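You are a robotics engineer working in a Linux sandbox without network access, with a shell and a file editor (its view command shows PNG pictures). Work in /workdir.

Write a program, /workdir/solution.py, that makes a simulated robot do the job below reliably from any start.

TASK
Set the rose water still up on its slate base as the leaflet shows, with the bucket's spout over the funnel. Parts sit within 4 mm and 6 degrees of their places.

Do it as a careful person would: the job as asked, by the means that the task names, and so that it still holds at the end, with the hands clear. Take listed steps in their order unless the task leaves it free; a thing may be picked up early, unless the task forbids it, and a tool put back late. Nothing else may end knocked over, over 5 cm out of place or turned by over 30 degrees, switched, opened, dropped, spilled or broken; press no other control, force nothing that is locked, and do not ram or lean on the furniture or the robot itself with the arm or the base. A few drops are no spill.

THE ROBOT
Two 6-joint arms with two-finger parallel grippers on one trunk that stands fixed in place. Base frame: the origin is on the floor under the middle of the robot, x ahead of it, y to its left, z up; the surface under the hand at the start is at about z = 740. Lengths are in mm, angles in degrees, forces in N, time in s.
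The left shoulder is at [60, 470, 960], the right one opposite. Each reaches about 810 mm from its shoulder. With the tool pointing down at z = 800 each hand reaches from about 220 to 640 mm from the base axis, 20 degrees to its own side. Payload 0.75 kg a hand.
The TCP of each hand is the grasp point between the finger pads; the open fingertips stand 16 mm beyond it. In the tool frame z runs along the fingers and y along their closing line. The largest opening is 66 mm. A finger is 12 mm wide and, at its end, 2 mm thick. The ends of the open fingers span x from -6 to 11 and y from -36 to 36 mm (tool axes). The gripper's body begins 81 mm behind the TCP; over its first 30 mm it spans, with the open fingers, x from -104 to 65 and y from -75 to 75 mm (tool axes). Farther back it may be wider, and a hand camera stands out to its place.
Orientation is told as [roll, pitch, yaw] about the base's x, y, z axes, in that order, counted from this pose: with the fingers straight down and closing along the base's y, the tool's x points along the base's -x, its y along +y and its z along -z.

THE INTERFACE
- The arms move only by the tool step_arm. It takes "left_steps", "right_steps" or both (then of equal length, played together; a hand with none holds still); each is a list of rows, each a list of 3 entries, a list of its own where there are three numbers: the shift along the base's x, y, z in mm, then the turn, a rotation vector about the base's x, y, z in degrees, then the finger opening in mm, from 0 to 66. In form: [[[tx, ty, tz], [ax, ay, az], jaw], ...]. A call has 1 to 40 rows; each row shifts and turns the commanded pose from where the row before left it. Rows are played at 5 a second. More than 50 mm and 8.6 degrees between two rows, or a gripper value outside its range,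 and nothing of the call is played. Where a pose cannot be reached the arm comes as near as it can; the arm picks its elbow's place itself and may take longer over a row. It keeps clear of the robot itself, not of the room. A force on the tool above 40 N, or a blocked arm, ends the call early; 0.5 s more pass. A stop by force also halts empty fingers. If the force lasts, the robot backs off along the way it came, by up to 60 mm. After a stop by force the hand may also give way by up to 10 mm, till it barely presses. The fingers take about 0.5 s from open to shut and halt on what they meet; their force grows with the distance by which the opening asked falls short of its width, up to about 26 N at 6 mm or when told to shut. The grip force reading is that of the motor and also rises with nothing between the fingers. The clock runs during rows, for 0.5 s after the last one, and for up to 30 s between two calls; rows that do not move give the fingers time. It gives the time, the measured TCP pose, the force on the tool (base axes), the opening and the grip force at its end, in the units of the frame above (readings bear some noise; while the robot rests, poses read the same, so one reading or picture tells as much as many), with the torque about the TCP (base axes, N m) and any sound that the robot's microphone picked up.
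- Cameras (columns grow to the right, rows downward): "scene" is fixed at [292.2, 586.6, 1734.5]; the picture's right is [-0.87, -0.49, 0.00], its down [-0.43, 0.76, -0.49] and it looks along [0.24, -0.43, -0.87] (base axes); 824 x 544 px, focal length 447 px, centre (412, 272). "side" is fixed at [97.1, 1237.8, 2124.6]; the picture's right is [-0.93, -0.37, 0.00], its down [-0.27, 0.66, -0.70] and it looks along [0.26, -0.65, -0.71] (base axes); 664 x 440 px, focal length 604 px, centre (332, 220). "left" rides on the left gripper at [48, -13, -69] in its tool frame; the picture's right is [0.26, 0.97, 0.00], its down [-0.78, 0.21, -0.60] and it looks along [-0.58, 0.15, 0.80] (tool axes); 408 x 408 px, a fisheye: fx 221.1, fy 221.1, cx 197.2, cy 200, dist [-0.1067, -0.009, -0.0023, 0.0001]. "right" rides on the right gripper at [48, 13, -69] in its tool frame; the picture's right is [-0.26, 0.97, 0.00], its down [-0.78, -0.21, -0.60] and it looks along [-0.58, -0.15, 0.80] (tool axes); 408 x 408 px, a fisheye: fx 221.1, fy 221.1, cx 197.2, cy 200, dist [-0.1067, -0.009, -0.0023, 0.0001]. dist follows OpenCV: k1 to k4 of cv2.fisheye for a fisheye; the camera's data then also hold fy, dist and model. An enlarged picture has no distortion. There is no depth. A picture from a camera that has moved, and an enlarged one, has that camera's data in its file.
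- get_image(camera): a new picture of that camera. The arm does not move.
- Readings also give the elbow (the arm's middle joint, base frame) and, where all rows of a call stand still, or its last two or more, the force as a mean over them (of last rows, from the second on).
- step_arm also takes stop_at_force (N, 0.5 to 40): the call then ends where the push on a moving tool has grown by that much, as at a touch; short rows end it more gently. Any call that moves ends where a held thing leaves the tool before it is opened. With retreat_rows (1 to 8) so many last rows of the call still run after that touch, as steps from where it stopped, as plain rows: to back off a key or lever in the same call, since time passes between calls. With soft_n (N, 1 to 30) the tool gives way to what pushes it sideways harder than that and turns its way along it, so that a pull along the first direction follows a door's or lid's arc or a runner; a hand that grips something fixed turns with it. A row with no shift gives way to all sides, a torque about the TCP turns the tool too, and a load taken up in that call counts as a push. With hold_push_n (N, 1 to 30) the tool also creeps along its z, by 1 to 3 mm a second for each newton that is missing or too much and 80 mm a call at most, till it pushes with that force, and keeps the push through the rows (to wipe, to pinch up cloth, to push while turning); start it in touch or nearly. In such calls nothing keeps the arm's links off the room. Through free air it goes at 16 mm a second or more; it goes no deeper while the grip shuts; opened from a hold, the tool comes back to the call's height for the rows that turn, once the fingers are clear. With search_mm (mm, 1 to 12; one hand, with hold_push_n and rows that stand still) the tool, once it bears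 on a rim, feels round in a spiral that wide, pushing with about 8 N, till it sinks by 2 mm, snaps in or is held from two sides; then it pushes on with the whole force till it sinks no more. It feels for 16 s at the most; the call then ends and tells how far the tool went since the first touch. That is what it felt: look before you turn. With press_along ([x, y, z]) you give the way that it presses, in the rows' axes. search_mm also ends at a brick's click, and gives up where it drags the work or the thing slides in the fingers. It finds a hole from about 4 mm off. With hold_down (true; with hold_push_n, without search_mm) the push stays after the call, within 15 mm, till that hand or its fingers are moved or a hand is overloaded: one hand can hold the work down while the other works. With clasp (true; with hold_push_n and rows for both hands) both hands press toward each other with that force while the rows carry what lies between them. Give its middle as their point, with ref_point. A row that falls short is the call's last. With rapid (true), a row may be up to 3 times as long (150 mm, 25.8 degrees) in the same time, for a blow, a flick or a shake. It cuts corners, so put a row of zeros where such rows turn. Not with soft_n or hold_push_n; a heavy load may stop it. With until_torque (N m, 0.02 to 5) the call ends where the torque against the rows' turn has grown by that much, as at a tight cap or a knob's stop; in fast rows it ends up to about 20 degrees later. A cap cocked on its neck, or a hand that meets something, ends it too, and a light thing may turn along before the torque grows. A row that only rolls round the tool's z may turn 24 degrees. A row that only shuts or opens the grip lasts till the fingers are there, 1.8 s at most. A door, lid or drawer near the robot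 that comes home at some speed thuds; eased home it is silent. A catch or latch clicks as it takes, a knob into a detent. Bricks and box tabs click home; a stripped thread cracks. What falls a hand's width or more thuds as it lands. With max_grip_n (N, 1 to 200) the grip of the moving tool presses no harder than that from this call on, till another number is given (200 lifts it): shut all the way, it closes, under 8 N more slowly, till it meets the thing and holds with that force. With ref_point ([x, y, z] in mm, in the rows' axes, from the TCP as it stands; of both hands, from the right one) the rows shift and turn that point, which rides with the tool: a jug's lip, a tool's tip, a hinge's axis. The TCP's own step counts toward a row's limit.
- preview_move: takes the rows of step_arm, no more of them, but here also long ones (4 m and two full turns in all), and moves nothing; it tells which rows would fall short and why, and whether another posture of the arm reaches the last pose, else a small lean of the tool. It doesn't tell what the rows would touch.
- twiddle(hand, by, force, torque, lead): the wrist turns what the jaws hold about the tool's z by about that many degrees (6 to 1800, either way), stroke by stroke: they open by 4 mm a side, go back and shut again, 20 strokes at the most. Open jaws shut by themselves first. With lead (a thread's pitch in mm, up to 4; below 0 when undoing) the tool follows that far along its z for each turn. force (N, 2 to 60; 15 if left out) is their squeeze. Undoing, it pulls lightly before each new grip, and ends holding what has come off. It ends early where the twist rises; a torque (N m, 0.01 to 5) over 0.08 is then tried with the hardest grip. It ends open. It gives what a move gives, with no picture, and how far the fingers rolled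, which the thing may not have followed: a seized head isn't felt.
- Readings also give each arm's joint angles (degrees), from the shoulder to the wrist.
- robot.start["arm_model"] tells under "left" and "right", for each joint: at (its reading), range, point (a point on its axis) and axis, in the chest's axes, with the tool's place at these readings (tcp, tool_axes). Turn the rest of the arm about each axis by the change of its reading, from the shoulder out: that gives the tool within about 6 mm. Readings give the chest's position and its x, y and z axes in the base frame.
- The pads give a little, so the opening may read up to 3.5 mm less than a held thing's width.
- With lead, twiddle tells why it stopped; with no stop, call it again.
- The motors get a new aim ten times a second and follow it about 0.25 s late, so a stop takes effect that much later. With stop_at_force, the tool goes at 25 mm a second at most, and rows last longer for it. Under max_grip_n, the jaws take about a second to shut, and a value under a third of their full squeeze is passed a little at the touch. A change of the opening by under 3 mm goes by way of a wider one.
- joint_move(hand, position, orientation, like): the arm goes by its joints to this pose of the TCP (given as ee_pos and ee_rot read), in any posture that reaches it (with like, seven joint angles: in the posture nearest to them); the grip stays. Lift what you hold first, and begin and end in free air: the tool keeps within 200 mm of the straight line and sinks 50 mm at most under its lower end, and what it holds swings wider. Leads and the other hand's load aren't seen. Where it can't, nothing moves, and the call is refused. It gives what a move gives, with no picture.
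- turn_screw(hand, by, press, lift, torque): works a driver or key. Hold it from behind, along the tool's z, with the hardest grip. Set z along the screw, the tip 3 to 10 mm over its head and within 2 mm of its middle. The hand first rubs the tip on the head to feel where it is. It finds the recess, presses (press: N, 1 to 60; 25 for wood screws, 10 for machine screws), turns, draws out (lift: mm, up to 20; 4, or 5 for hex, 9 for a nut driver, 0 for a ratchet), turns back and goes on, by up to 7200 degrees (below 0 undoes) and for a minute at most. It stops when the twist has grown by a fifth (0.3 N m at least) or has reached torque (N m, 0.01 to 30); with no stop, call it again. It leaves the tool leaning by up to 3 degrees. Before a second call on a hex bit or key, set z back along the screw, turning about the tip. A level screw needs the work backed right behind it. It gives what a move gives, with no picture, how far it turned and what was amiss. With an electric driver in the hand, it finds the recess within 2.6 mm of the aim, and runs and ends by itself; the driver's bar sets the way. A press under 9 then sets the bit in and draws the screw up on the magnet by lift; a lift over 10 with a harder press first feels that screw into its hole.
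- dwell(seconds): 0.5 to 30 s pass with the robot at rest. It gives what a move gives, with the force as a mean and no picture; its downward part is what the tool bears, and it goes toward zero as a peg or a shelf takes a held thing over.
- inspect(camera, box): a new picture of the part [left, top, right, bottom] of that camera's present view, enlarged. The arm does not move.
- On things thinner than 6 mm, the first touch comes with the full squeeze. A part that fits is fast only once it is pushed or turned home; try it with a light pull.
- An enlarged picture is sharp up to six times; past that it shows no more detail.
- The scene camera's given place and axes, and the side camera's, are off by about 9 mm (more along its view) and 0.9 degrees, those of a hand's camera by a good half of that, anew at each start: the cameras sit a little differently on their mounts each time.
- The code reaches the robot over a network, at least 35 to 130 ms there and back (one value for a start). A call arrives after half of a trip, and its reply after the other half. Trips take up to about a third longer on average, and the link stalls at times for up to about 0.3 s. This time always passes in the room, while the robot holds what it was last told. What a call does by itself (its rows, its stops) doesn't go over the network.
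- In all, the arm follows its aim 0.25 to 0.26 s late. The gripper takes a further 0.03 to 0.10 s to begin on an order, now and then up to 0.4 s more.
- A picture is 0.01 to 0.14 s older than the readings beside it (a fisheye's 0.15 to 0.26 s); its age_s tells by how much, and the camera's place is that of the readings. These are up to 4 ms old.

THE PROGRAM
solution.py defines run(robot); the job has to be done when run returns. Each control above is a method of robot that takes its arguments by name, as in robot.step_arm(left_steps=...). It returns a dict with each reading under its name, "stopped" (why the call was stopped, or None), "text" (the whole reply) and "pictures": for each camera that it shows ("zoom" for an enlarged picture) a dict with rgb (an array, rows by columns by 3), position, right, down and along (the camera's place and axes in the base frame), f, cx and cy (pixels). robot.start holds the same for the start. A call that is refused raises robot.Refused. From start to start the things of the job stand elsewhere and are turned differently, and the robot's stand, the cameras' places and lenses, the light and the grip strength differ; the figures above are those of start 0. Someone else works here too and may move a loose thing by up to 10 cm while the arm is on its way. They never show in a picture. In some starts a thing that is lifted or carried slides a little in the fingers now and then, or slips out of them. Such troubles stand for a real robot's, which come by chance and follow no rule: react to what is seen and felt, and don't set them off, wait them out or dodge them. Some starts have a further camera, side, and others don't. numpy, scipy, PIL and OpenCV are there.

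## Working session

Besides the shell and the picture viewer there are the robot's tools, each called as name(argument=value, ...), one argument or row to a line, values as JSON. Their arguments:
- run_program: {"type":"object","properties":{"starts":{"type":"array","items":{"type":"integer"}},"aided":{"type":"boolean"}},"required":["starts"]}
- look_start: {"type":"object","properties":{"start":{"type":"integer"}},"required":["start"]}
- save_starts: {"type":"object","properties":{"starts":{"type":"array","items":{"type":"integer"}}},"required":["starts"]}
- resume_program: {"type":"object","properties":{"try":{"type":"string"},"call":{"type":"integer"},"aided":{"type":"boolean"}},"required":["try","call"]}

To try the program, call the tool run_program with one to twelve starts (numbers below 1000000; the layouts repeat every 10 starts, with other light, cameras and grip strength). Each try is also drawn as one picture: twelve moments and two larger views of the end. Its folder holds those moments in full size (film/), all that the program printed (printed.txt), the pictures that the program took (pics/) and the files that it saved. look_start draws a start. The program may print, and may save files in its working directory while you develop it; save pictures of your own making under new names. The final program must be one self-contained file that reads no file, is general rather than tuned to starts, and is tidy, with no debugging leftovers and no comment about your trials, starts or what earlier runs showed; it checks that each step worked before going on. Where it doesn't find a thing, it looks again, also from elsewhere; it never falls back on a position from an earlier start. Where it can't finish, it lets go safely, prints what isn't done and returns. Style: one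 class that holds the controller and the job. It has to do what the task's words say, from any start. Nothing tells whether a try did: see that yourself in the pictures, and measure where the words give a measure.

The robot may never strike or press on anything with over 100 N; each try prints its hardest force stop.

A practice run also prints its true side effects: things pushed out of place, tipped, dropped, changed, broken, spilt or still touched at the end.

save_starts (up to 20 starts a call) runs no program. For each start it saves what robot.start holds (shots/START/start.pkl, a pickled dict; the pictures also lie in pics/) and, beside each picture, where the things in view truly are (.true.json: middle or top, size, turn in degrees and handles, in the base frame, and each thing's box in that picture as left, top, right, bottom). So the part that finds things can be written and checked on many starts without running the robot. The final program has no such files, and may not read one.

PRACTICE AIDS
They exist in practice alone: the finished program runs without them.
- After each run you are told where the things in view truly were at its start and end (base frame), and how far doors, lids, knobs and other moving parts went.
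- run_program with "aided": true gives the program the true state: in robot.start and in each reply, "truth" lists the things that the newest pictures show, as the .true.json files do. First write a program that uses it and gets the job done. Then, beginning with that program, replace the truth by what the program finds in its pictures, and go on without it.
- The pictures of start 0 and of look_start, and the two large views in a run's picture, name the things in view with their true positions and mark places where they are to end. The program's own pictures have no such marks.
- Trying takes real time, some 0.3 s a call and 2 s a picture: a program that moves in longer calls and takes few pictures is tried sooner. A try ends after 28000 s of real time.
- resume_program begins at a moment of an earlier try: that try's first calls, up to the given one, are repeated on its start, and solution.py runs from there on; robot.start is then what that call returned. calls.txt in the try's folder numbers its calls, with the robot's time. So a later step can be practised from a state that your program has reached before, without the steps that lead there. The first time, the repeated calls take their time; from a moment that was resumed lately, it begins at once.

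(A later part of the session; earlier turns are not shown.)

```bash
cd /workdir; ls; ls bak | tail -20; cat dev/conf.json; cat dev/build.sh; wc -l src/*; diff -ru bak/src_035 src
```

```text
__pycache__
bak
dev
pics
runs
shots
solution.py
src
start0
view
final_022.py
final_024.py
final_025.py
final_028.py
final_033.py
final_035.py
final_036_run.py
sol_dev.py
src_016
src_019
src_021
src_023
src_024
src_025
src_027
src_028
src_032
src_033
src_034
src_035
{"limit":3600}
#!/bin/bash
# usage: build.sh [extra files]  -> dev/lib.py (all src) and solution.py (src + extras)
cd /workdir; cat src/*.py > dev/lib.py; cat dev/lib.py "$@" > solution.py
   316 src/a_geometry.py
   148 src/b_things.py
   292 src/c_estimate.py
   234 src/d_vision.py
   428 src/e_scene.py
   360 src/f_plan.py
   601 src/g_job.py
  2379 total
diff -ru bak/src_035/c_estimate.py src/c_estimate.py
--- bak/src_035/c_estimate.py	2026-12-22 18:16:09.053057828 +0000
+++ src/c_estimate.py	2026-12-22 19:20:58.956908212 +0000
@@ -162,7 +162,7 @@
     gap = opening / 2 - .17
     cuts = ((16, -1.54, 8.3, 0, 1.5), (-30, -18.96, 17.29, 4.82, 22.05), (-62, -32, 30, 6, 24))
     loops = np.array([[(a, gap + c, z), (b, gap + c, z), (b, gap + d, z), (a, gap + d, z)] for z, a, b, c, d in cuts])
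-    return Shape([Block(loops[k:k + 2] * [1, side, 1]) for k in (0, 1) for side in (1, -1)])
+    return Shape([Block(loops[k:k + 2] * [1, side, 1]) for k in (0, 1) for side in (1, -1)], vague=(-99, -22))
 
 
 @lru_cache(16)
@@ -185,7 +185,7 @@
     It is `adrift` while the aim that its motors hold is not known.
     """
 
-    wander = spread(.6, .13)
+    wander, mounting = spread(.6, .13), spread((3.5, 3.5, 7.5), .4)
 
     def __init__(self, belief, name, reply):
         self.name, self.side = name, 1 if name == "left" else -1
@@ -195,7 +195,7 @@
         super().__init__(belief, Node(belief, None, self.shoulder, spread(6, .5)), np.eye(4), np.diag(sizes ** 2))
         self.tool = Node(belief, self, np.eye(4), self.wander)
         picture = reply["pictures"][name]
-        self.camera = Node(belief, self.tool, inverse(self.read_pose(reply)) @ camera_pose(picture), spread(4.5, .4))
+        self.camera = Node(belief, self.tool, inverse(self.read_pose(reply)) @ camera_pose(picture), self.mounting)
         self.joints = self.aim = joints_for((inverse(self.shoulder) @ self.read_pose(reply))[None])[0]
         self.bias, self.adrift = np.zeros(6), True
         self.jaw = self.opening = OPEN
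diff -ru bak/src_035/d_vision.py src/d_vision.py
--- bak/src_035/d_vision.py	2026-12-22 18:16:09.052938318 +0000
+++ src/d_vision.py	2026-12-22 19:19:24.892576262 +0000
@@ -27,6 +27,12 @@
         return np.all((pixels > margin) & (pixels < self.size - margin), -1) & (points[..., 2] > 20)
 
     @cached_property
+    def silhouettes(self):
+        """The picture with all dark tones made one."""
+        rgb = np.maximum(self.rgb - .5 * np.percentile(self.rgb, 85, (0, 1)), 0) + 15
+        return Picture({"f": self.f, "cx": self.middle[0], "cy": self.middle[1], "rgb": rgb}, self.camera)
+
+    @cached_property
     def edges(self):
         """For each of BINS directions, how clearly each pixel lies on an edge across it, from 0 to 127."""
         smooth = cv2.GaussianBlur(self.tones, (0, 0), .7)
diff -ru bak/src_035/e_scene.py src/e_scene.py
--- bak/src_035/e_scene.py	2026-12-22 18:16:09.053102528 +0000
+++ src/e_scene.py	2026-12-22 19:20:58.957288742 +0000
@@ -11,6 +11,10 @@
     return np.all((places[:, :2] > AREA[0] + margin) & (places[:, :2] < AREA[1]), 1)
 
 
+def behind_eye(points):
+    return points[:, 2] < 0
+
+
 def behind_balls(eye, covers, points):
     """Which points the balls that cover some arms hide from the eye."""
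     centres, radii = np.concatenate([c[0] for c, _ in covers]) - eye, .9 * np.concatenate([r for _, r in covers])
@@ -296,16 +300,23 @@
         if other.quality > max(fit.quality + .08, GOOD_FIND):
             thing.put(picture.camera.pose @ other.pose, spread(2, 2), picture.camera)
 
-    def find_fingers(self, picture, arm):
-        """Learns from the edges of its own fingers where a hand's camera sits."""
-        shape = finger_shape(round(arm.opening))
-        guess, jacobian = self.relative(arm.tool, shape, arm.camera)
-        back = inverse(guess)
-        fit = fit_near(picture, shape, guess, jacobian @ self.belief.covariance @ jacobian.T + spread(.3, .1),
-                       lambda points: apply(back, points)[:, 2] < -22, 4)
-        if fit.quality > GOOD_FIT:
+    def find_fingers(self, arm, shots):
+        """Whether pictures of a hand's own fingers, each with their shape at the time, show where its camera sits.
+
+        The silhouettes, which lack the fingers' inner edges, suggest places; the one that suits all pictures is taken.
+        """
+        trials = []
+        for (picture, shape), scale in product(shots, (1, 3)):
+            guess, jacobian = self.relative(arm.tool, shape, arm.camera)
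+            leeway = scale * jacobian @ self.belief.covariance @ jacobian.T
+            fit = fit_near(picture.silhouettes, shape, guess, leeway, behind_eye, 12)
+            if fit.quality > 0:
+                trials.append([Fit(*shot, fit.pose, spread(1.5, .5), behind_eye, fit.pose) for shot in shots])
+        best = max(trials, key=lambda fits: sum(fit.quality for fit in fits), default=[])
+        good = [(fit, shape) for fit, (_, shape) in zip(best, shots) if fit.quality > GOOD_FIND]
+        for fit, shape in good if len(good) > 1 else ():
             self.belief.update(self.measurement(arm.tool, shape, arm.camera, fit, spread(.5, .5)))
-        return fit.quality > GOOD_FIT
+        return len(good) > 1
 
     def explain(self, picture):
         """Takes the edges of all that is known out of the picture, so that searches see only the rest."""
@@ -314,7 +325,7 @@
             pose = inverse(picture.camera.pose) @ thing.pose
             picture.explained.add(thing)
             if picture.shows(apply(pose, thing.kind.skin)).any():
-                fit = Fit(picture, thing.shape, pose, spread(3, 1), lambda points: points[:, 2] < 0, pose)
+                fit = Fit(picture, thing.shape, pose, spread(3, 1), behind_eye, pose)
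                 pose = fit.pose if fit.quality > GOOD_FIT else pose
                 for pixel in np.clip(Outline(picture, thing.shape, pose, None, 900).pixels, -99, 9999).astype(int):
                     cv2.circle(mask, pixel.tolist(), 2, 1, -1)
diff -ru bak/src_035/g_job.py src/g_job.py
--- bak/src_035/g_job.py	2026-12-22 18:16:09.053500058 +0000
+++ src/g_job.py	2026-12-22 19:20:58.958014153 +0000
@@ -152,13 +152,15 @@
         others = [one for one in scene.known([thing, *supports]) if one.seated or one.name == "slate"]
         return self.look(name, [thing, *supports, *others], np.vstack(spots), slack)[:len(spots)]
 
-    def calibrate_fingers(self, arm, opening):
-        """Looks at the hand's own fingertips at an opening."""
-        if abs(arm.opening - opening) > 3:
-            self.work_jaws(arm, [opening] * 4)
-        tips = finger_shape(round(arm.opening)).point
-        box = self.scene.window(arm.name, apply(arm.tool.pose, tips[tips[:, 2] > -20]), 9)
-        return self.scene.find_fingers(self.photograph(arm.name, box), arm)
+    def calibrate_fingers(self, arm):
+        """Looks at the hand's own fingertips at several openings; tells whether they were found."""
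+        shots = []
+        for opening in (24, 45, OPEN):
+            self.work_jaws(arm, [opening] * 5)
+            shape = finger_shape(round(arm.opening))
+            box = self.scene.window(arm.name, apply(arm.tool.pose, shape.point[shape.true]), 10)
+            shots.append((self.photograph(arm.name, box), shape))
+        return self.scene.find_fingers(arm, shots)
 
     # -- finding
 
@@ -252,12 +254,15 @@
         for name in scene.fixed[1:]:
             self.align(name)
         for arm in reversed(scene.arms):
-            for opening, aside in ((OPEN, 300), (24, 0), (OPEN, 0)):
+            calibrated = False
+            for aside in (300, 0, 0):
                 points = slate.centre + EY * aside * arm.side + grid_of((-130, 0, 130), (-130, 0, 130), 0)
                 with suppress(Trouble):
                     self.view(arm, points, 330, [slate])
-                    self.calibrate_fingers(arm, opening)
+                    calibrated = calibrated or self.calibrate_fingers(arm)
                     self.look(arm.name, scene.known(), points, 3)
+            if not calibrated and not self.calibrate_fingers(arm):
+                raise Trouble(f"the {arm.name} hand's fingers were not found")
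         for part in scene.parts:
             if part.known and sum(part.evidence.values()) < SURE_FIND:
                 self.look_closely(part)
@@ -354,10 +359,12 @@
                 self.reach(arm, goal, 8, back > 0)
         self.work_jaws(arm, list(np.linspace(grip.opening, max(grip.width - 8, 0), 6)[1:]) + [0] * 3)
         thing.tried.append(tool)
+        arm.grip = grip
         if not -5 < arm.opening - grip.width < 2.5:
             thing.loosen(spread(4, 6))
+            self.let_go(arm)
             raise Trouble(f"the fingers did not close squarely on the {thing.name}")
-        arm.held, arm.grip, arm.origin, thing.seated = thing, grip, thing.pose, False
+        arm.held, arm.origin, thing.seated = thing, thing.pose, False
         in_socket = scene.offset(thing, scene.seat(thing))[0] < 15
         scene.note_pinched(thing, arm)
         self.reach(arm, shift(EZ * (thing.kind.depth + HOVER if in_socket else LIFT)) @ arm.tool.pose, 10)
@@ -388,11 +395,12 @@
             raise Trouble(f"the {thing.name} was not seen in the hand")
 
     def let_go(self, arm):
-        """Opens the fingers gently and draws the hand back along them."""
-        thing, opening = arm.held, arm.grip.opening
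+        """Opens the fingers gently and draws the hand back the way it came."""
+        opening = max(arm.grip.opening, min(OPEN, round(arm.opening + 10)))
         self.work_jaws(arm, list(np.linspace(max(arm.opening - 3, 0), opening, 5)) + [opening])
-        arm.held = None
-        thing.hand_to(None, spread(1.5, 2))
+        if arm.held:
+            arm.held.hand_to(None, spread(1.5, 2))
+            arm.held = None
         poses = np.array([arm.grip.backed(arm.tool.pose, BACK + more) for more in (0, 15, 30)])
         room = np.minimum(self.planner.room(arm, arm.solve(poses), opening), 8)
         self.reach(arm, poses[np.argmax(np.where(in_range(arm.solve(poses)), room, -FAR))])
@@ -518,7 +526,7 @@
             with suppress(Trouble):
                 if arm.held:
                     self.let_go(arm)
-                elif self.planner.room(arm, arm.joints[None], round(arm.opening))[0] < 3:
+                elif arm.opening > arm.jaw + 3 or self.planner.room(arm, arm.joints[None], round(arm.opening))[0] < 3:
                     self.work_jaws(arm, [max(arm.jaw, min(OPEN, arm.opening + 14))] * 4)
                     self.reach(arm, arm.tool.pose @ shift(-EZ * BACK))
 
```

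```bash
cd /workdir; cat src/g_job.py | head -330
```

```text
# ------------------------------------------------------------------------- job

WHOLE_TABLE = [((570, 0), (310, 620))]
TILES = [((x, y), (135, 225)) for x in (395, 660) for y in (-445, 0, 445)]
LOOSE_TOP = TABLE + 80      # no part that rests on table, board or slate has its middle higher
TRIES = 9


class Trouble(Exception):
    """A step did not work."""


class StillBuilder:
    """Holds the robot's controls and builds the still with them."""

    def __init__(self, robot):
        self.robot, self.scene = robot, Scene(robot.start)
        self.planner = Planner(self.scene)
        self.rests = {arm: self.planner.rest_posture(arm) for arm in self.scene.arms}
        self.places = grid_of(range(300, 780, 40), range(-640, 641, 40), TABLE + 25)
        self.unseen = np.ones(len(self.places))

    def call(self, control, **arguments):
        """Uses one of the robot's controls; a refusal is a trouble like any other."""
        try:
            return control(**arguments)
        except self.robot.Refused as refusal:
            raise Trouble(f"a call was refused: {refusal}") from refusal

    # -- moving

    def take_readings(self, reply):
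        for arm in self.scene.arms:
            arm.read(reply)

    def anchor(self, arm):
        """Gives the motors a known aim, where the arm now is."""
        aim = arm.aim_for(arm.joints)
        pose, s = arm.shoulder @ links(aim[None])[2][0], arm.side
        with suppress(Trouble):
            self.take_readings(self.call(
                self.robot.joint_move, hand=arm.name, position=pose[:3, 3].tolist(),
                orientation=Rotation.from_matrix(pose[:3, :3] @ DOWN).as_euler("xyz", degrees=True).tolist(),
                like=np.insert(aim / DEG * [-s, 1, 1, -s, 1, -s], 2, 0).tolist()))
            arm.aim, arm.adrift = aim, False

    def play(self, arm, aims, jaws):
        """Sends the motors through the aims, one to a row."""
        poses, rows = links(np.vstack([arm.aim, aims]))[2], []
        for a, b, jaw in zip(poses, poses[1:], jaws):
            twist = twist_between(a, b, a[:3, 3])
            parts = int(max(norm(twist[:3]) / 48, norm(twist[3:]) / (8.4 * DEG))) + 1
            rows += [[(twist[:3] / parts).tolist(), (twist[3:] / parts / DEG).tolist(), float(jaw)]] * parts
        arm.aim, arm.jaw = aims[-1], jaws[-1]
        for first in range(0, len(rows), 40):
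            try:
                reply = self.call(self.robot.step_arm, **{arm.name + "_steps": rows[first:first + 40]})
                self.take_readings(reply)
                if reply["stopped"]:
                    raise Trouble(f"the {arm.name} arm {reply['stopped']}")
            except Trouble:
                arm.aim, arm.adrift = arm.aim_for(arm.joints), True
                raise

    def follow(self, arm, legs, pace, free):
        """Moves along legs, each a run of postures, easing in and out; in `free` air it learns from the miss."""
        aims = []
        for leg in legs:
            steps = np.diff(links(leg)[2][:, :3, 3], axis=0)
            rows = 1.57 * len(steps) * max(norm(steps).max() / pace, norm(np.diff(leg, axis=0)).max() / (9 * DEG))
            way = np.clip((leg[-1] - leg[len(leg) // 2]) / (.07 * DEG), -1, 1)
            for place in (1 - np.cos(np.linspace(0, np.pi, int(rows) + 4)[1:])) / 2 * len(steps):
                joints = np.array([np.interp(place, range(len(leg)), angles) for angles in leg.T])
                aims.append(arm.aim_for(joints, way))
        self.play(arm, aims + aims[-1:] * 2, [arm.jaw] * (len(aims) + 2))
        sent, reached = links(np.array([legs[-1][-1], arm.joints]))[2]
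        miss = twist_between(sent, reached, sent[:3, 3])
        if norm(miss[:3]) > 18 or norm(miss[3:]) > 4 * DEG:
            arm.adrift = True
        elif free:
            lesson = .35 * np.clip(legs[-1][-1] - arm.joints, -DEG, DEG)
            arm.bias = np.clip(arm.bias + lesson, -2 * DEG, 2 * DEG)

    def reach(self, arm, pose, pace=14, free=True):
        """Takes the hand straight to a pose near by."""
        start = arm.tool.pose
        twist = twist_between(start, arm.within_reach(pose), start[:3, 3])
        leg = arm.solve(np.array([nudge(start, share * twist, start[:3, 3]) for share in np.linspace(0, 1, 7)]))
        if not in_range(leg[1:], -4 * DEG).all() or np.abs(np.diff(leg, axis=0)).max() > 25 * DEG:
            raise Trouble(f"a place is beyond the {arm.name} arm's reach")
        self.follow(arm, [leg], pace, free)

    def travel(self, arm, joints, opening=None):
        """Takes the arm to a posture by a way that is clear."""
        if arm.adrift:
            self.anchor(arm)
        if opening not in (None, arm.jaw):
            if any(self.planner.room(arm, arm.joints[None], gap)[0] < 4 for gap in (opening, (arm.jaw + opening) // 2)):
                self.park(arm)
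            arm.jaw = opening
        for berth, tipping in ((14, 35), (10, 70), (4, 180), (1, 180)):
            path = self.planner.route(arm, joints, round(arm.grip.width if arm.held else arm.jaw), berth, tipping * DEG)
            if path is not None:
                break
        else:
            raise Trouble(f"no clear way was found for the {arm.name} arm")
        self.follow(arm, [np.linspace(a, b, 7) for a, b in zip(path, path[1:])], 32 if arm.held else 44, True)
        if arm.adrift and np.abs(joints - arm.joints).max() < 10 * DEG:
            self.anchor(arm)
            self.follow(arm, [np.linspace(arm.joints, joints, 7)], 14, True)
        if arm.adrift:
            raise Trouble(f"the {arm.name} arm did not get where it was sent")

    def park(self, arm):
        if np.abs(self.rests[arm] - arm.joints).max() > 8 * DEG:
            self.travel(arm, self.rests[arm])

    def work_jaws(self, arm, openings):
        self.play(arm, [arm.aim] * len(openings), openings)

    # -- looking

    def photograph(self, name, box, patch=None):
        reply = self.call(self.robot.inspect, camera=name, box=box)
        return Picture(reply["pictures"]["zoom"], self.scene.cameras[name], patch)

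    def look(self, name, things, points, slack=2.0, bar=GOOD_FIT):
        """Looks at the points with a camera, and there for each of the things; gives what `track` tells."""
        scene, box = self.scene, None
        if len(points):
            doubt = scene.doubt(things[0], scene.cameras[name], points.mean(0))
            box = scene.window(name, points, 6 + 2 * slack + 2 * doubt)
        if box is None:
            return [None] * len(things)
        picture = self.photograph(name, box)
        slacks = [slack] + [slack if thing.kind.on and not thing.seated else .4 for thing in things[1:]]
        return [scene.track(picture, thing, own, bar) for thing, own in zip(things, slacks)]

    def look_at(self, name, thing, others=(), slack=2.0, bar=GOOD_FIT):
        """Whether a camera sees the thing about where it is believed; it also takes in the others."""
        return self.look(name, [thing, *others], self.scene.in_sight(name, thing), slack, bar)[0]

    def look_at_seat(self, name, thing, slack=1.0):
        """Looks at a thing and at its sockets together; tells which of them were seen."""
        scene, supports = self.scene, self.scene.supports(thing)
        spots = [scene.in_sight(name, one) for one in [thing, *supports]]
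        if name in scene.fixed and len(spots[0]) < .15 * len(thing.kind.skin):
            return [None] * len(spots)
        spots[1:] = [points[norm(points - socket) < 75] for points, socket in zip(spots[1:], scene.sockets(thing))]
        others = [one for one in scene.known([thing, *supports]) if one.seated or one.name == "slate"]
        return self.look(name, [thing, *supports, *others], np.vstack(spots), slack)[:len(spots)]

    def calibrate_fingers(self, arm):
        """Looks at the hand's own fingertips at several openings; tells whether they were found."""
        shots = []
        for opening in (24, 45, OPEN):
            self.work_jaws(arm, [opening] * 5)
            shape = finger_shape(round(arm.opening))
            box = self.scene.window(arm.name, apply(arm.tool.pose, shape.point[shape.true]), 10)
            shots.append((self.photograph(arm.name, box), shape))
        return self.scene.find_fingers(arm, shots)

    # -- finding

    def scout(self, name, patches, things, bar, levels=(0, 0, 1, 2)):
        """Searches patches of the table, each a middle and two half sizes, for things not yet known."""
        scene, pictures = self.scene, []
        for patch in patches:
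            (x, y), (deep, wide) = patch
            marks = [grid_of(np.linspace(x - deep, x + deep, 7), np.linspace(y - wide, y + wide, 7), z)
                     for z in (TABLE, TABLE + 90)]
            box = scene.window(name, np.vstack(marks), 40)
            pictures += [self.photograph(name, box, patch)] if box else []
        for picture in pictures:
            for thing in scene.known():
                if np.all(np.abs(thing.centre[:2] - picture.patch[0]) < np.add(picture.patch[1], thing.shape.radius)):
                    scene.track(picture, thing)
        for level in levels:
            for thing in scene.discover(pictures, things, level, bar - .06):
                thing.known = not thing.kind.on or bool(self.look_at(name, thing, slack=3, bar=bar - .05))
        for picture in pictures if any(thing.kind.on for thing in things) else ():
            places = apply(inverse(picture.camera.pose), self.places)
            within = np.all(np.abs(self.places[:, :2] - picture.patch[0]) <= picture.patch[1], 1)
            self.unseen[within & picture.shows(places) & ~scene.screen_of(picture, None)(places)] *= .3
        for thing in things:
            for hint in thing.hints if name in scene.fixed and not thing.known else ():
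                self.unseen[np.argmin(norm(self.places - hint))] += 3
            thing.hints.clear()

    def scout_from_afar(self, things, patches, levels=(0, 0, 1, 2)):
        """Searches with the fixed cameras, the arms out of their way."""
        for name in self.scene.fixed:
            if not all(thing.known for thing in things):
                for arm in self.scene.arms:
                    self.park(arm)
                self.scout(name, patches, things, GOOD_FIND, levels)

    def align(self, name):
        """Learns anew where a fixed camera sits from all that is known, the furniture first."""
        camera = self.scene.cameras[name]
        for arm in self.scene.arms:
            self.park(arm)
        camera.loosen(MOUNTING)
        self.scene.misses[camera] = 0
        self.scout(name, WHOLE_TABLE + TILES[1::3], [], GOOD_FIND)

    def view(self, arm, points, distance, but=()):
        """Takes a hand to where its camera sees the points."""
        self.park(self.scene.other(arm))
        joints = self.planner.viewpoint(arm, points, distance, but)
        if joints is None:
            raise Trouble(f"the {arm.name} hand has no view of a place")
        self.travel(arm, joints, OPEN)

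    def look_closely(self, thing):
        """Whether the nearer hand's camera sees a thing from a new side; it also takes in its neighbours."""
        arm, seen = self.scene.arms[int(thing.centre[1] < 0)], None
        with suppress(Trouble):
            self.view(arm, apply(thing.pose, thing.kind.skin), 230, [thing])
            seen = self.look_at(arm.name, thing, self.neighbours(thing), slack=4)
        thing.confirm(seen is not False)
        return seen

    def scout_by_hand(self, things, rounds):
        """Looks with the hands' cameras where the things are likeliest to be, till all are found."""
        near = np.maximum(1 - (cdist(self.places, self.places) / 150) ** 4, 0)
        for number in range(rounds):
            if all(thing.known for thing in things):
                return
            odds = self.unseen * np.where(self.scene.out_of_the_way(self.places), .03, 1)
            best = np.argmax(near @ odds)
            around = near[best] > .3
            points = self.places[around & (odds >= .4 * odds[around].max())]
            arm = self.scene.arms[int(points[:, 1].mean() < 0)]
            with suppress(Trouble):
                self.view(arm, points, 360)
                bar = GOOD_FIND - .06 * (number >= rounds / 2)
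                for group, half in (([thing for thing in things if not thing.kind.on], 330), (things, 135)):
                    if not all(thing.known for thing in group):
                        self.scout(arm.name, [(self.places[best, :2], (half, half))], group, bar)
            self.unseen[around] *= .6

    def survey(self):
        """Finds the furniture and the parts, and learns how the cameras and the arms' readings err."""
        scene, slate = self.scene, self.scene.things["slate"]
        self.scout_from_afar([thing for thing in scene.things.values() if not thing.kind.on], WHOLE_TABLE, (0, 0))
        self.scout_from_afar(scene.parts, TILES, (0, 0, 1))
        self.scout_from_afar(scene.parts, TILES, (1, 2))
        self.scout_by_hand([slate], 10)
        if not slate.known:
            raise Trouble("the slate was not found")
        for name in scene.fixed[1:]:
            self.align(name)
        for arm in reversed(scene.arms):
            calibrated = False
            for aside in (300, 0, 0):
                points = slate.centre + EY * aside * arm.side + grid_of((-130, 0, 130), (-130, 0, 130), 0)
                with suppress(Trouble):
                    self.view(arm, points, 330, [slate])
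                    calibrated = calibrated or self.calibrate_fingers(arm)
                    self.look(arm.name, scene.known(), points, 3)
            if not calibrated and not self.calibrate_fingers(arm):
                raise Trouble(f"the {arm.name} hand's fingers were not found")
        for part in scene.parts:
            if part.known and sum(part.evidence.values()) < SURE_FIND:
                self.look_closely(part)
        self.scout_by_hand(list(scene.things.values()), 16)
        self.planner.floor = TABLE

    def forget(self, thing):
        """Gives up the belief in a thing; searches will begin near where it was."""
        self.unseen = .02 + np.exp(-.5 * (norm((self.places - thing.centre)[:, :2]) / 110) ** 2)
        thing.known = False

    def reconsider(self, thing):
        """Finds a loose thing afresh from close by, in case it lies otherwise than it seemed to."""
        seen, pose = self.look_closely(thing), thing.pose
        if not seen or thing.centre[2] < LOOSE_TOP:
            self.forget(thing)
            self.scout_by_hand([thing], 1)
        if seen and not thing.known:
            thing.put(pose, spread(3, 3))

    def search(self, thing, rounds):
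        """Finds a thing again: in its seat or askew there, near where it was last believed, or anywhere."""
        scene, pose, last = self.scene, thing.pose, thing.centre
        self.forget(thing)
        for arm in scene.arms:
            self.park(arm)
        guesses = [(pose, spread(10, 12), None)] if thing.kind.on and last[2] > LOOSE_TOP else []
        if thing.kind.on and all(one.seated or not one.kind.on for one in scene.supports(thing)):
            seat, support = scene.seat(thing), scene.supports(thing)[0]
            guesses = [(seat, spread(1.5, 2), support), (shift(8 * EZ) @ seat, spread(8, 12), support)] + guesses
        for guess in guesses:
            thing.put(*guess)
            if any(self.look_at(name, thing, bar=GOOD_FIND) for name in scene.fixed):
                if scene.is_home(thing) or self.look_closely(thing):
                    return
            thing.put(pose, spread(50, 30))
            thing.known = False
        self.scout_from_afar([thing], [(last[:2], (150, 190))] if thing.kind.on else WHOLE_TABLE)
        self.scout_by_hand([thing], min(rounds, 2))
        self.scout_from_afar([thing], TILES)
        self.scout_by_hand([thing], rounds)

    def review(self, wanted):
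        """Looks whether the loose things still stand where they are believed, and finds those that do not."""
        scene, lost = self.scene, [wanted]
        for name in scene.fixed:
            if scene.misses[scene.cameras[name]] > .6:
                self.align(name)
        for side in (1, -1):
            loose = [thing for thing in scene.known() if not thing.seated and thing.kind.rough < .5
                     and side * thing.centre[1] > 0]
            points = [apply(thing.pose, thing.kind.skin) for thing in loose]
            for thing, seen in zip(loose, self.look("scene", loose, np.vstack(points)) if loose else ()):
                if seen is False and not any(self.look_at(name, thing, slack=4) for name in scene.fixed):
                    thing.known = False
                    lost.insert(0, thing)
        for thing in lost:
            if not thing.known:
                self.search(thing, 14)
        for name in scene.fixed if wanted.known and wanted.kind.keyed else ():
            self.look_at(name, wanted)
        for _ in range(3):
            if wanted.known and wanted.kind.detail and not wanted.turn_seen:
                self.look_closely(wanted)
```

```bash
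cd /workdir; sed -n 331,610p src/g_job.py
```

```text
    # -- handling

    def neighbours(self, thing):
        return [other for other in self.scene.known([thing]) if other.kind.rough < 1
                and other.shape.distance(apply(inverse(other.pose), thing.centre[None]))[0] < 90]

    def pick(self, thing, arm, grip, tool):
        """Looks at the thing on the way in, pinches it and lifts it."""
        scene, planner, own, axis = self.scene, self.planner, inverse(thing.pose) @ tool, thing.pose[:3, 2]
        self.park(scene.other(arm))
        starts = arm.solve(np.array([grip.backed(tool, back) for back in (95, 70, BACK)]))
        usable = in_range(starts) & (planner.room(arm, starts, grip.opening) > 3) | [False, False, True]
        self.travel(arm, starts[np.argmax(usable)], grip.opening)
        for back in (32, 12):
            seen = self.look_at(arm.name, thing, self.neighbours(thing))
            thing.confirm(seen or self.look_at(arm.name, thing, slack=8))
            if not thing.known:
                raise Trouble(f"the {thing.name} is not where it was")
            now = thing.pose @ own
            moved = norm(now[:3, 3] - tool[:3, 3]) > 25 or thing.pose[:3, 2] @ axis < .8
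            if moved or np.isinf(planner.rate(arm, now[None], grip, thing, LIFT, 1.5)):
                raise Trouble(f"the {thing.name} needs another grip")
            self.reach(arm, grip.backed(now, back))
        for back, limits in ((12, (2.5, 1.8, 5)), (0, (2.2, 4, 2.2))):
            for _ in range(4):
                goal = grip.backed(thing.pose @ own, back)
                if np.all(np.abs(apply(inverse(goal), arm.tool.pose[:3, 3])) < limits):
                    break
                self.reach(arm, goal, 8, back > 0)
        self.work_jaws(arm, list(np.linspace(grip.opening, max(grip.width - 8, 0), 6)[1:]) + [0] * 3)
        thing.tried.append(tool)
        arm.grip = grip
        if not -5 < arm.opening - grip.width < 2.5:
            thing.loosen(spread(4, 6))
            self.let_go(arm)
            raise Trouble(f"the fingers did not close squarely on the {thing.name}")
        arm.held, arm.origin, thing.seated = thing, thing.pose, False
        in_socket = scene.offset(thing, scene.seat(thing))[0] < 15
        scene.note_pinched(thing, arm)
        self.reach(arm, shift(EZ * (thing.kind.depth + HOVER if in_socket else LIFT)) @ arm.tool.pose, 10)
        self.find_in_hand(arm)

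    def feel_grip(self, arm):
        """Makes sure that the thing is still between the fingers."""
        thing = arm.held
        if arm.opening < arm.grip.width - 6 and not self.look_at(arm.name, thing, slack=4):
            arm.held, thing.known = None, False
            thing.hand_to(None, spread(1, 1))
            raise Trouble(f"the {thing.name} left the fingers")

    def find_in_hand(self, arm):
        """Sees how the thing lies in the fingers; it may have slid, or swung about their closing line."""
        thing, tool = arm.held, arm.tool.pose
        self.feel_grip(arm)
        if self.look_at(arm.name, thing, slack=1.5):
            return
        pivot, pose, axes = apply(thing.pose, arm.grip.site[:3, 3]), thing.pose, both(tool[:3, :3])
        for angle in (0, 15, -15, 35, -35, 55, -55, 80, -80):
            swung = nudge(pose, np.r_[0, 0, 0, tool[:3, 1] * angle * DEG], pivot)
            thing.put(swung, axes @ spread((4, 1, 4), (2, 8, 2)) @ axes.T, arm.tool, arm.tool)
            if self.look_at(arm.name, thing, bar=GOOD_FIND - .05):
                return
        thing.put(pose, axes @ spread((3, 1, 3), (2, 6, 2)) @ axes.T, arm.tool, arm.tool)
        if not any(self.look_at(name, thing, slack=3) for name in self.scene.fixed):
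            raise Trouble(f"the {thing.name} was not seen in the hand")

    def let_go(self, arm):
        """Opens the fingers gently and draws the hand back the way it came."""
        opening = max(arm.grip.opening, min(OPEN, round(arm.opening + 10)))
        self.work_jaws(arm, list(np.linspace(max(arm.opening - 3, 0), opening, 5)) + [opening])
        if arm.held:
            arm.held.hand_to(None, spread(1.5, 2))
            arm.held = None
        poses = np.array([arm.grip.backed(arm.tool.pose, BACK + more) for more in (0, 15, 30)])
        room = np.minimum(self.planner.room(arm, arm.solve(poses), opening), 8)
        self.reach(arm, poses[np.argmax(np.where(in_range(arm.solve(poses)), room, -FAR))])

    def set_down(self, arm, pose):
        """Stands the held thing on a free spot."""
        thing, spin = arm.held, self.planner.choose_turn(arm, pose, HOVER)
        if spin is None:
            raise Trouble(f"the {thing.name} cannot be set down as it lies in the hand")
        self.travel(arm, arm.solve((shift(EZ * HOVER) @ pose @ spin @ inverse(thing.local))[None])[0])
        for height in (6, 0, -.5, -1.5):
            if height > -1:
                self.find_in_hand(arm)
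            self.reach(arm, shift(EZ * height) @ pose @ spin @ inverse(thing.local), 8, height > 0)
            if self.scene.offset(thing, pose)[1] < .8:
                break
        self.let_go(arm)
        thing.tried.clear()
        if not self.look_at(arm.name, thing, slack=3):
            thing.known = False

    def insert(self, arm):
        """Lowers the held thing into its socket in small steps, each checked by eye."""
        scene, thing = self.scene, arm.held
        depth = thing.kind.depth
        spin = self.planner.choose_turn(arm, scene.seat(thing), depth + HOVER)
        if spin is None:
            raise Trouble(f"the {thing.name} cannot be put in as it lies in the hand")

        def hand_at(height):
            return shift(EZ * height) @ scene.seat(thing) @ spin @ inverse(thing.local)

        self.travel(arm, arm.solve(hand_at(depth + HOVER)[None])[0])
        for support in scene.supports(thing):
            support.loosen(spread((.4, .4, .02), (.02, .02, .1)))
        wanted, height = depth + HOVER, np.inf
        for _ in range(24):
            self.feel_grip(arm)
            seen = self.look_at_seat(arm.name, thing)
            if not seen[0] and wanted > depth:
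                self.find_in_hand(arm)
            if wanted > depth and (wanted > depth + 10 or not all(seen)):
                views = [seen] + [self.look_at_seat(name, thing) for name in scene.fixed]
                if any(sights.count(False) > 1 and not any(sights) for sights in list(zip(*views))[1:]):
                    raise Trouble(f"the place for the {thing.name} is not where it was")
            before, (aside, height, lean) = height, scene.offset(thing, scene.seat(thing))
            inside = height < depth - 3 and aside < 3.5
            if lean > 20 * DEG:
                raise Trouble(f"the {thing.name} has turned in the fingers")
            if aside < 3.5 and height < (3.2 if wanted < -5 else 2.2):
                return self.let_go(arm)
            if wanted < depth and (height > before - 1 or not inside):
                wanted = wanted - 5 if height - wanted < 11 and aside < 2.5 + inside else depth + 5
            elif inside:
                wanted = max(height - 22, min(wanted, 2) - 4)
            else:
                wanted = depth + 5 if height > depth + 9 or aside > 1.8 else depth - 7
            self.reach(arm, hand_at(wanted), 8, wanted > depth)
        raise Trouble(f"the {thing.name} does not go in")

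    def check_seated(self, thing, cameras):
        """Whether the thing is seen to stand in its place."""
        scene = self.scene
        seen = [self.look_at_seat(name, thing, 2.5)[0] for name in cameras]
        if not any(seen):
            thing.known = False
        elif scene.is_home(thing):
            scene.note_seated(thing)
        return thing.seated

    def stow(self, arm):
        """Gets rid of the held thing gently: on a free spot, or else where it was taken from."""
        scene, thing = self.scene, arm.held
        aside, height, _ = scene.offset(thing, scene.seat(thing))
        if aside < 25 and height < thing.kind.depth + HOVER - 5:
            with suppress(Trouble):
                self.reach(arm, shift(EZ * (thing.kind.depth + HOVER - height)) @ arm.tool.pose, 8)
        for spot in [*self.planner.free_spots(thing), arm.origin]:
            if arm.held:
                with suppress(Trouble):
                    self.set_down(arm, spot)

    def rake(self, arm, thing, hook, pull):
        """Lowers the held pipe behind a thing, draws the thing nearer with it, and lifts it off again."""
        pipe, was, top = arm.held, thing.centre, np.ptp(apply(thing.pose, thing.kind.skin)[:, 2]) + 8
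        spin = self.planner.choose_turn(arm, hook, top)
        if spin is None:
            raise Trouble(f"the pipe does not reach behind the {thing.name} as it lies in the hand")
        self.travel(arm, arm.solve((shift(EZ * top) @ hook @ spin @ inverse(pipe.local))[None])[0])
        for height in (top, 8, 0):
            self.find_in_hand(arm)
            self.look_at(arm.name, thing, slack=3)
            hook, was = shift(thing.centre - was) @ hook, thing.centre
            self.reach(arm, shift(EZ * height) @ hook @ spin @ inverse(pipe.local), 8)
        way = arm.solve(np.array([shift(share * pull) @ arm.tool.pose for share in np.linspace(.1, 1, 10)]))
        pull = pull * np.cumprod(self.planner.room(arm, way, arm.grip.width, [pipe, thing]) > -2).mean()
        for step in (.5 * pull, pull, .93 * pull, .93 * pull + EZ * top):
            self.reach(arm, shift(step) @ hook @ spin @ inverse(pipe.local), 8, False)
        thing.put(shift(.9 * pull) @ thing.pose, spread((10, 10, 1), 3))
        thing.confirm(self.look_at(arm.name, thing, slack=4))

    def draw_near(self, thing):
        """Makes one move toward having a part that the fingers cannot get at within their reach."""
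        pipe = self.scene.things["pipe"]
        haul = self.planner.haul(thing, pipe) if pipe.known and pipe is not thing else None
        if haul is None:
            raise Trouble(f"the {thing.name} is out of reach")
        hook, pull, arm, grip, tool, stopover = haul
        self.pick(pipe, arm, grip, tool)
        if stopover is None:
            self.rake(arm, thing, hook, pull)
            self.stow(arm)
        else:
            self.set_down(arm, stopover)

    def recover(self):
        """Leaves both hands empty and clear after a step has gone wrong."""
        for arm in self.scene.arms:
            with suppress(Trouble):
                if arm.held:
                    self.feel_grip(arm)
                    self.stow(arm)
            with suppress(Trouble):
                if arm.held:
                    self.let_go(arm)
                elif arm.opening > arm.jaw + 3 or self.planner.room(arm, arm.joints[None], round(arm.opening))[0] < 3:
                    self.work_jaws(arm, [max(arm.jaw, min(OPEN, arm.opening + 14))] * 4)
                    self.reach(arm, arm.tool.pose @ shift(-EZ * BACK))

    def check_still(self):
        """Looks with the arms out of the way whether the slate and the parts on it are still in their places."""
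        scene, slate = self.scene, self.scene.things["slate"]
        for arm in scene.arms:
            self.park(arm)
        for thing in [slate] + [part for part in scene.parts if part.seated]:
            if thing is slate or all(one.seated or one is slate for one in scene.supports(thing)):
                seen = [self.look_at(name, thing, slack=1.5) for name in scene.fixed]
                if False in seen and not any(seen):
                    self.look_closely(thing)
                if thing is slate and not thing.known:
                    self.search(slate, 6)
                if thing is slate or thing.known and scene.is_home(thing):
                    continue
            thing.seated = False
            thing.hand_to(None, spread(1, 1))

    def install(self, thing):
        """Makes one move toward having a part in its place."""
        scene = self.scene
        self.review(thing)
        if not thing.known:
            raise Trouble(f"the {thing.name} was not found")
        if scene.offset(thing, scene.seat(thing))[0] < 4 and self.check_seated(thing, scene.fixed):
            return
        move = self.planner.next_move(thing)
        if move is None:
            self.reconsider(thing)
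            if thing.known and thing.centre[2] < LOOSE_TOP and not self.planner.is_open(thing, {}, .05):
                return self.draw_near(thing)
            raise Trouble(f"no grip takes the {thing.name} to its place")
        part, arm, grip, tool, stopover = move
        self.pick(part, arm, grip, tool)
        if stopover is None:
            self.insert(arm)
            self.check_seated(thing, [arm.name] + scene.fixed)
        else:
            self.set_down(arm, stopover)

    def assemble(self):
        """Takes the first part that is not in its place, again and again, till a last look finds none."""
        tries = Counter()
        while todo := [part for part in self.scene.parts if not part.seated]:
            tries[todo[0]] += 1
            if tries[todo[0]] > TRIES:
                return
            try:
                self.install(todo[0])
                if todo[0].seated and (todo[0].kind.keyed or len(todo) == 1):
                    self.check_still()
            except Trouble as trouble:
                print(trouble)
                self.recover()
                with suppress(Trouble):
                    self.check_still()

    def run(self):
        """Finds everything, then puts the parts together in the leaflet's order."""
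        try:
            self.survey()
            self.assemble()
        except Trouble as trouble:
            print(trouble)
            self.recover()
        for arm in self.scene.arms:
            with suppress(Trouble):
                self.park(arm)
        missing = [part.name for part in self.scene.parts if not part.seated]
        print("Not in place: " + ", ".join(missing) if missing else "The still is set up.")
```

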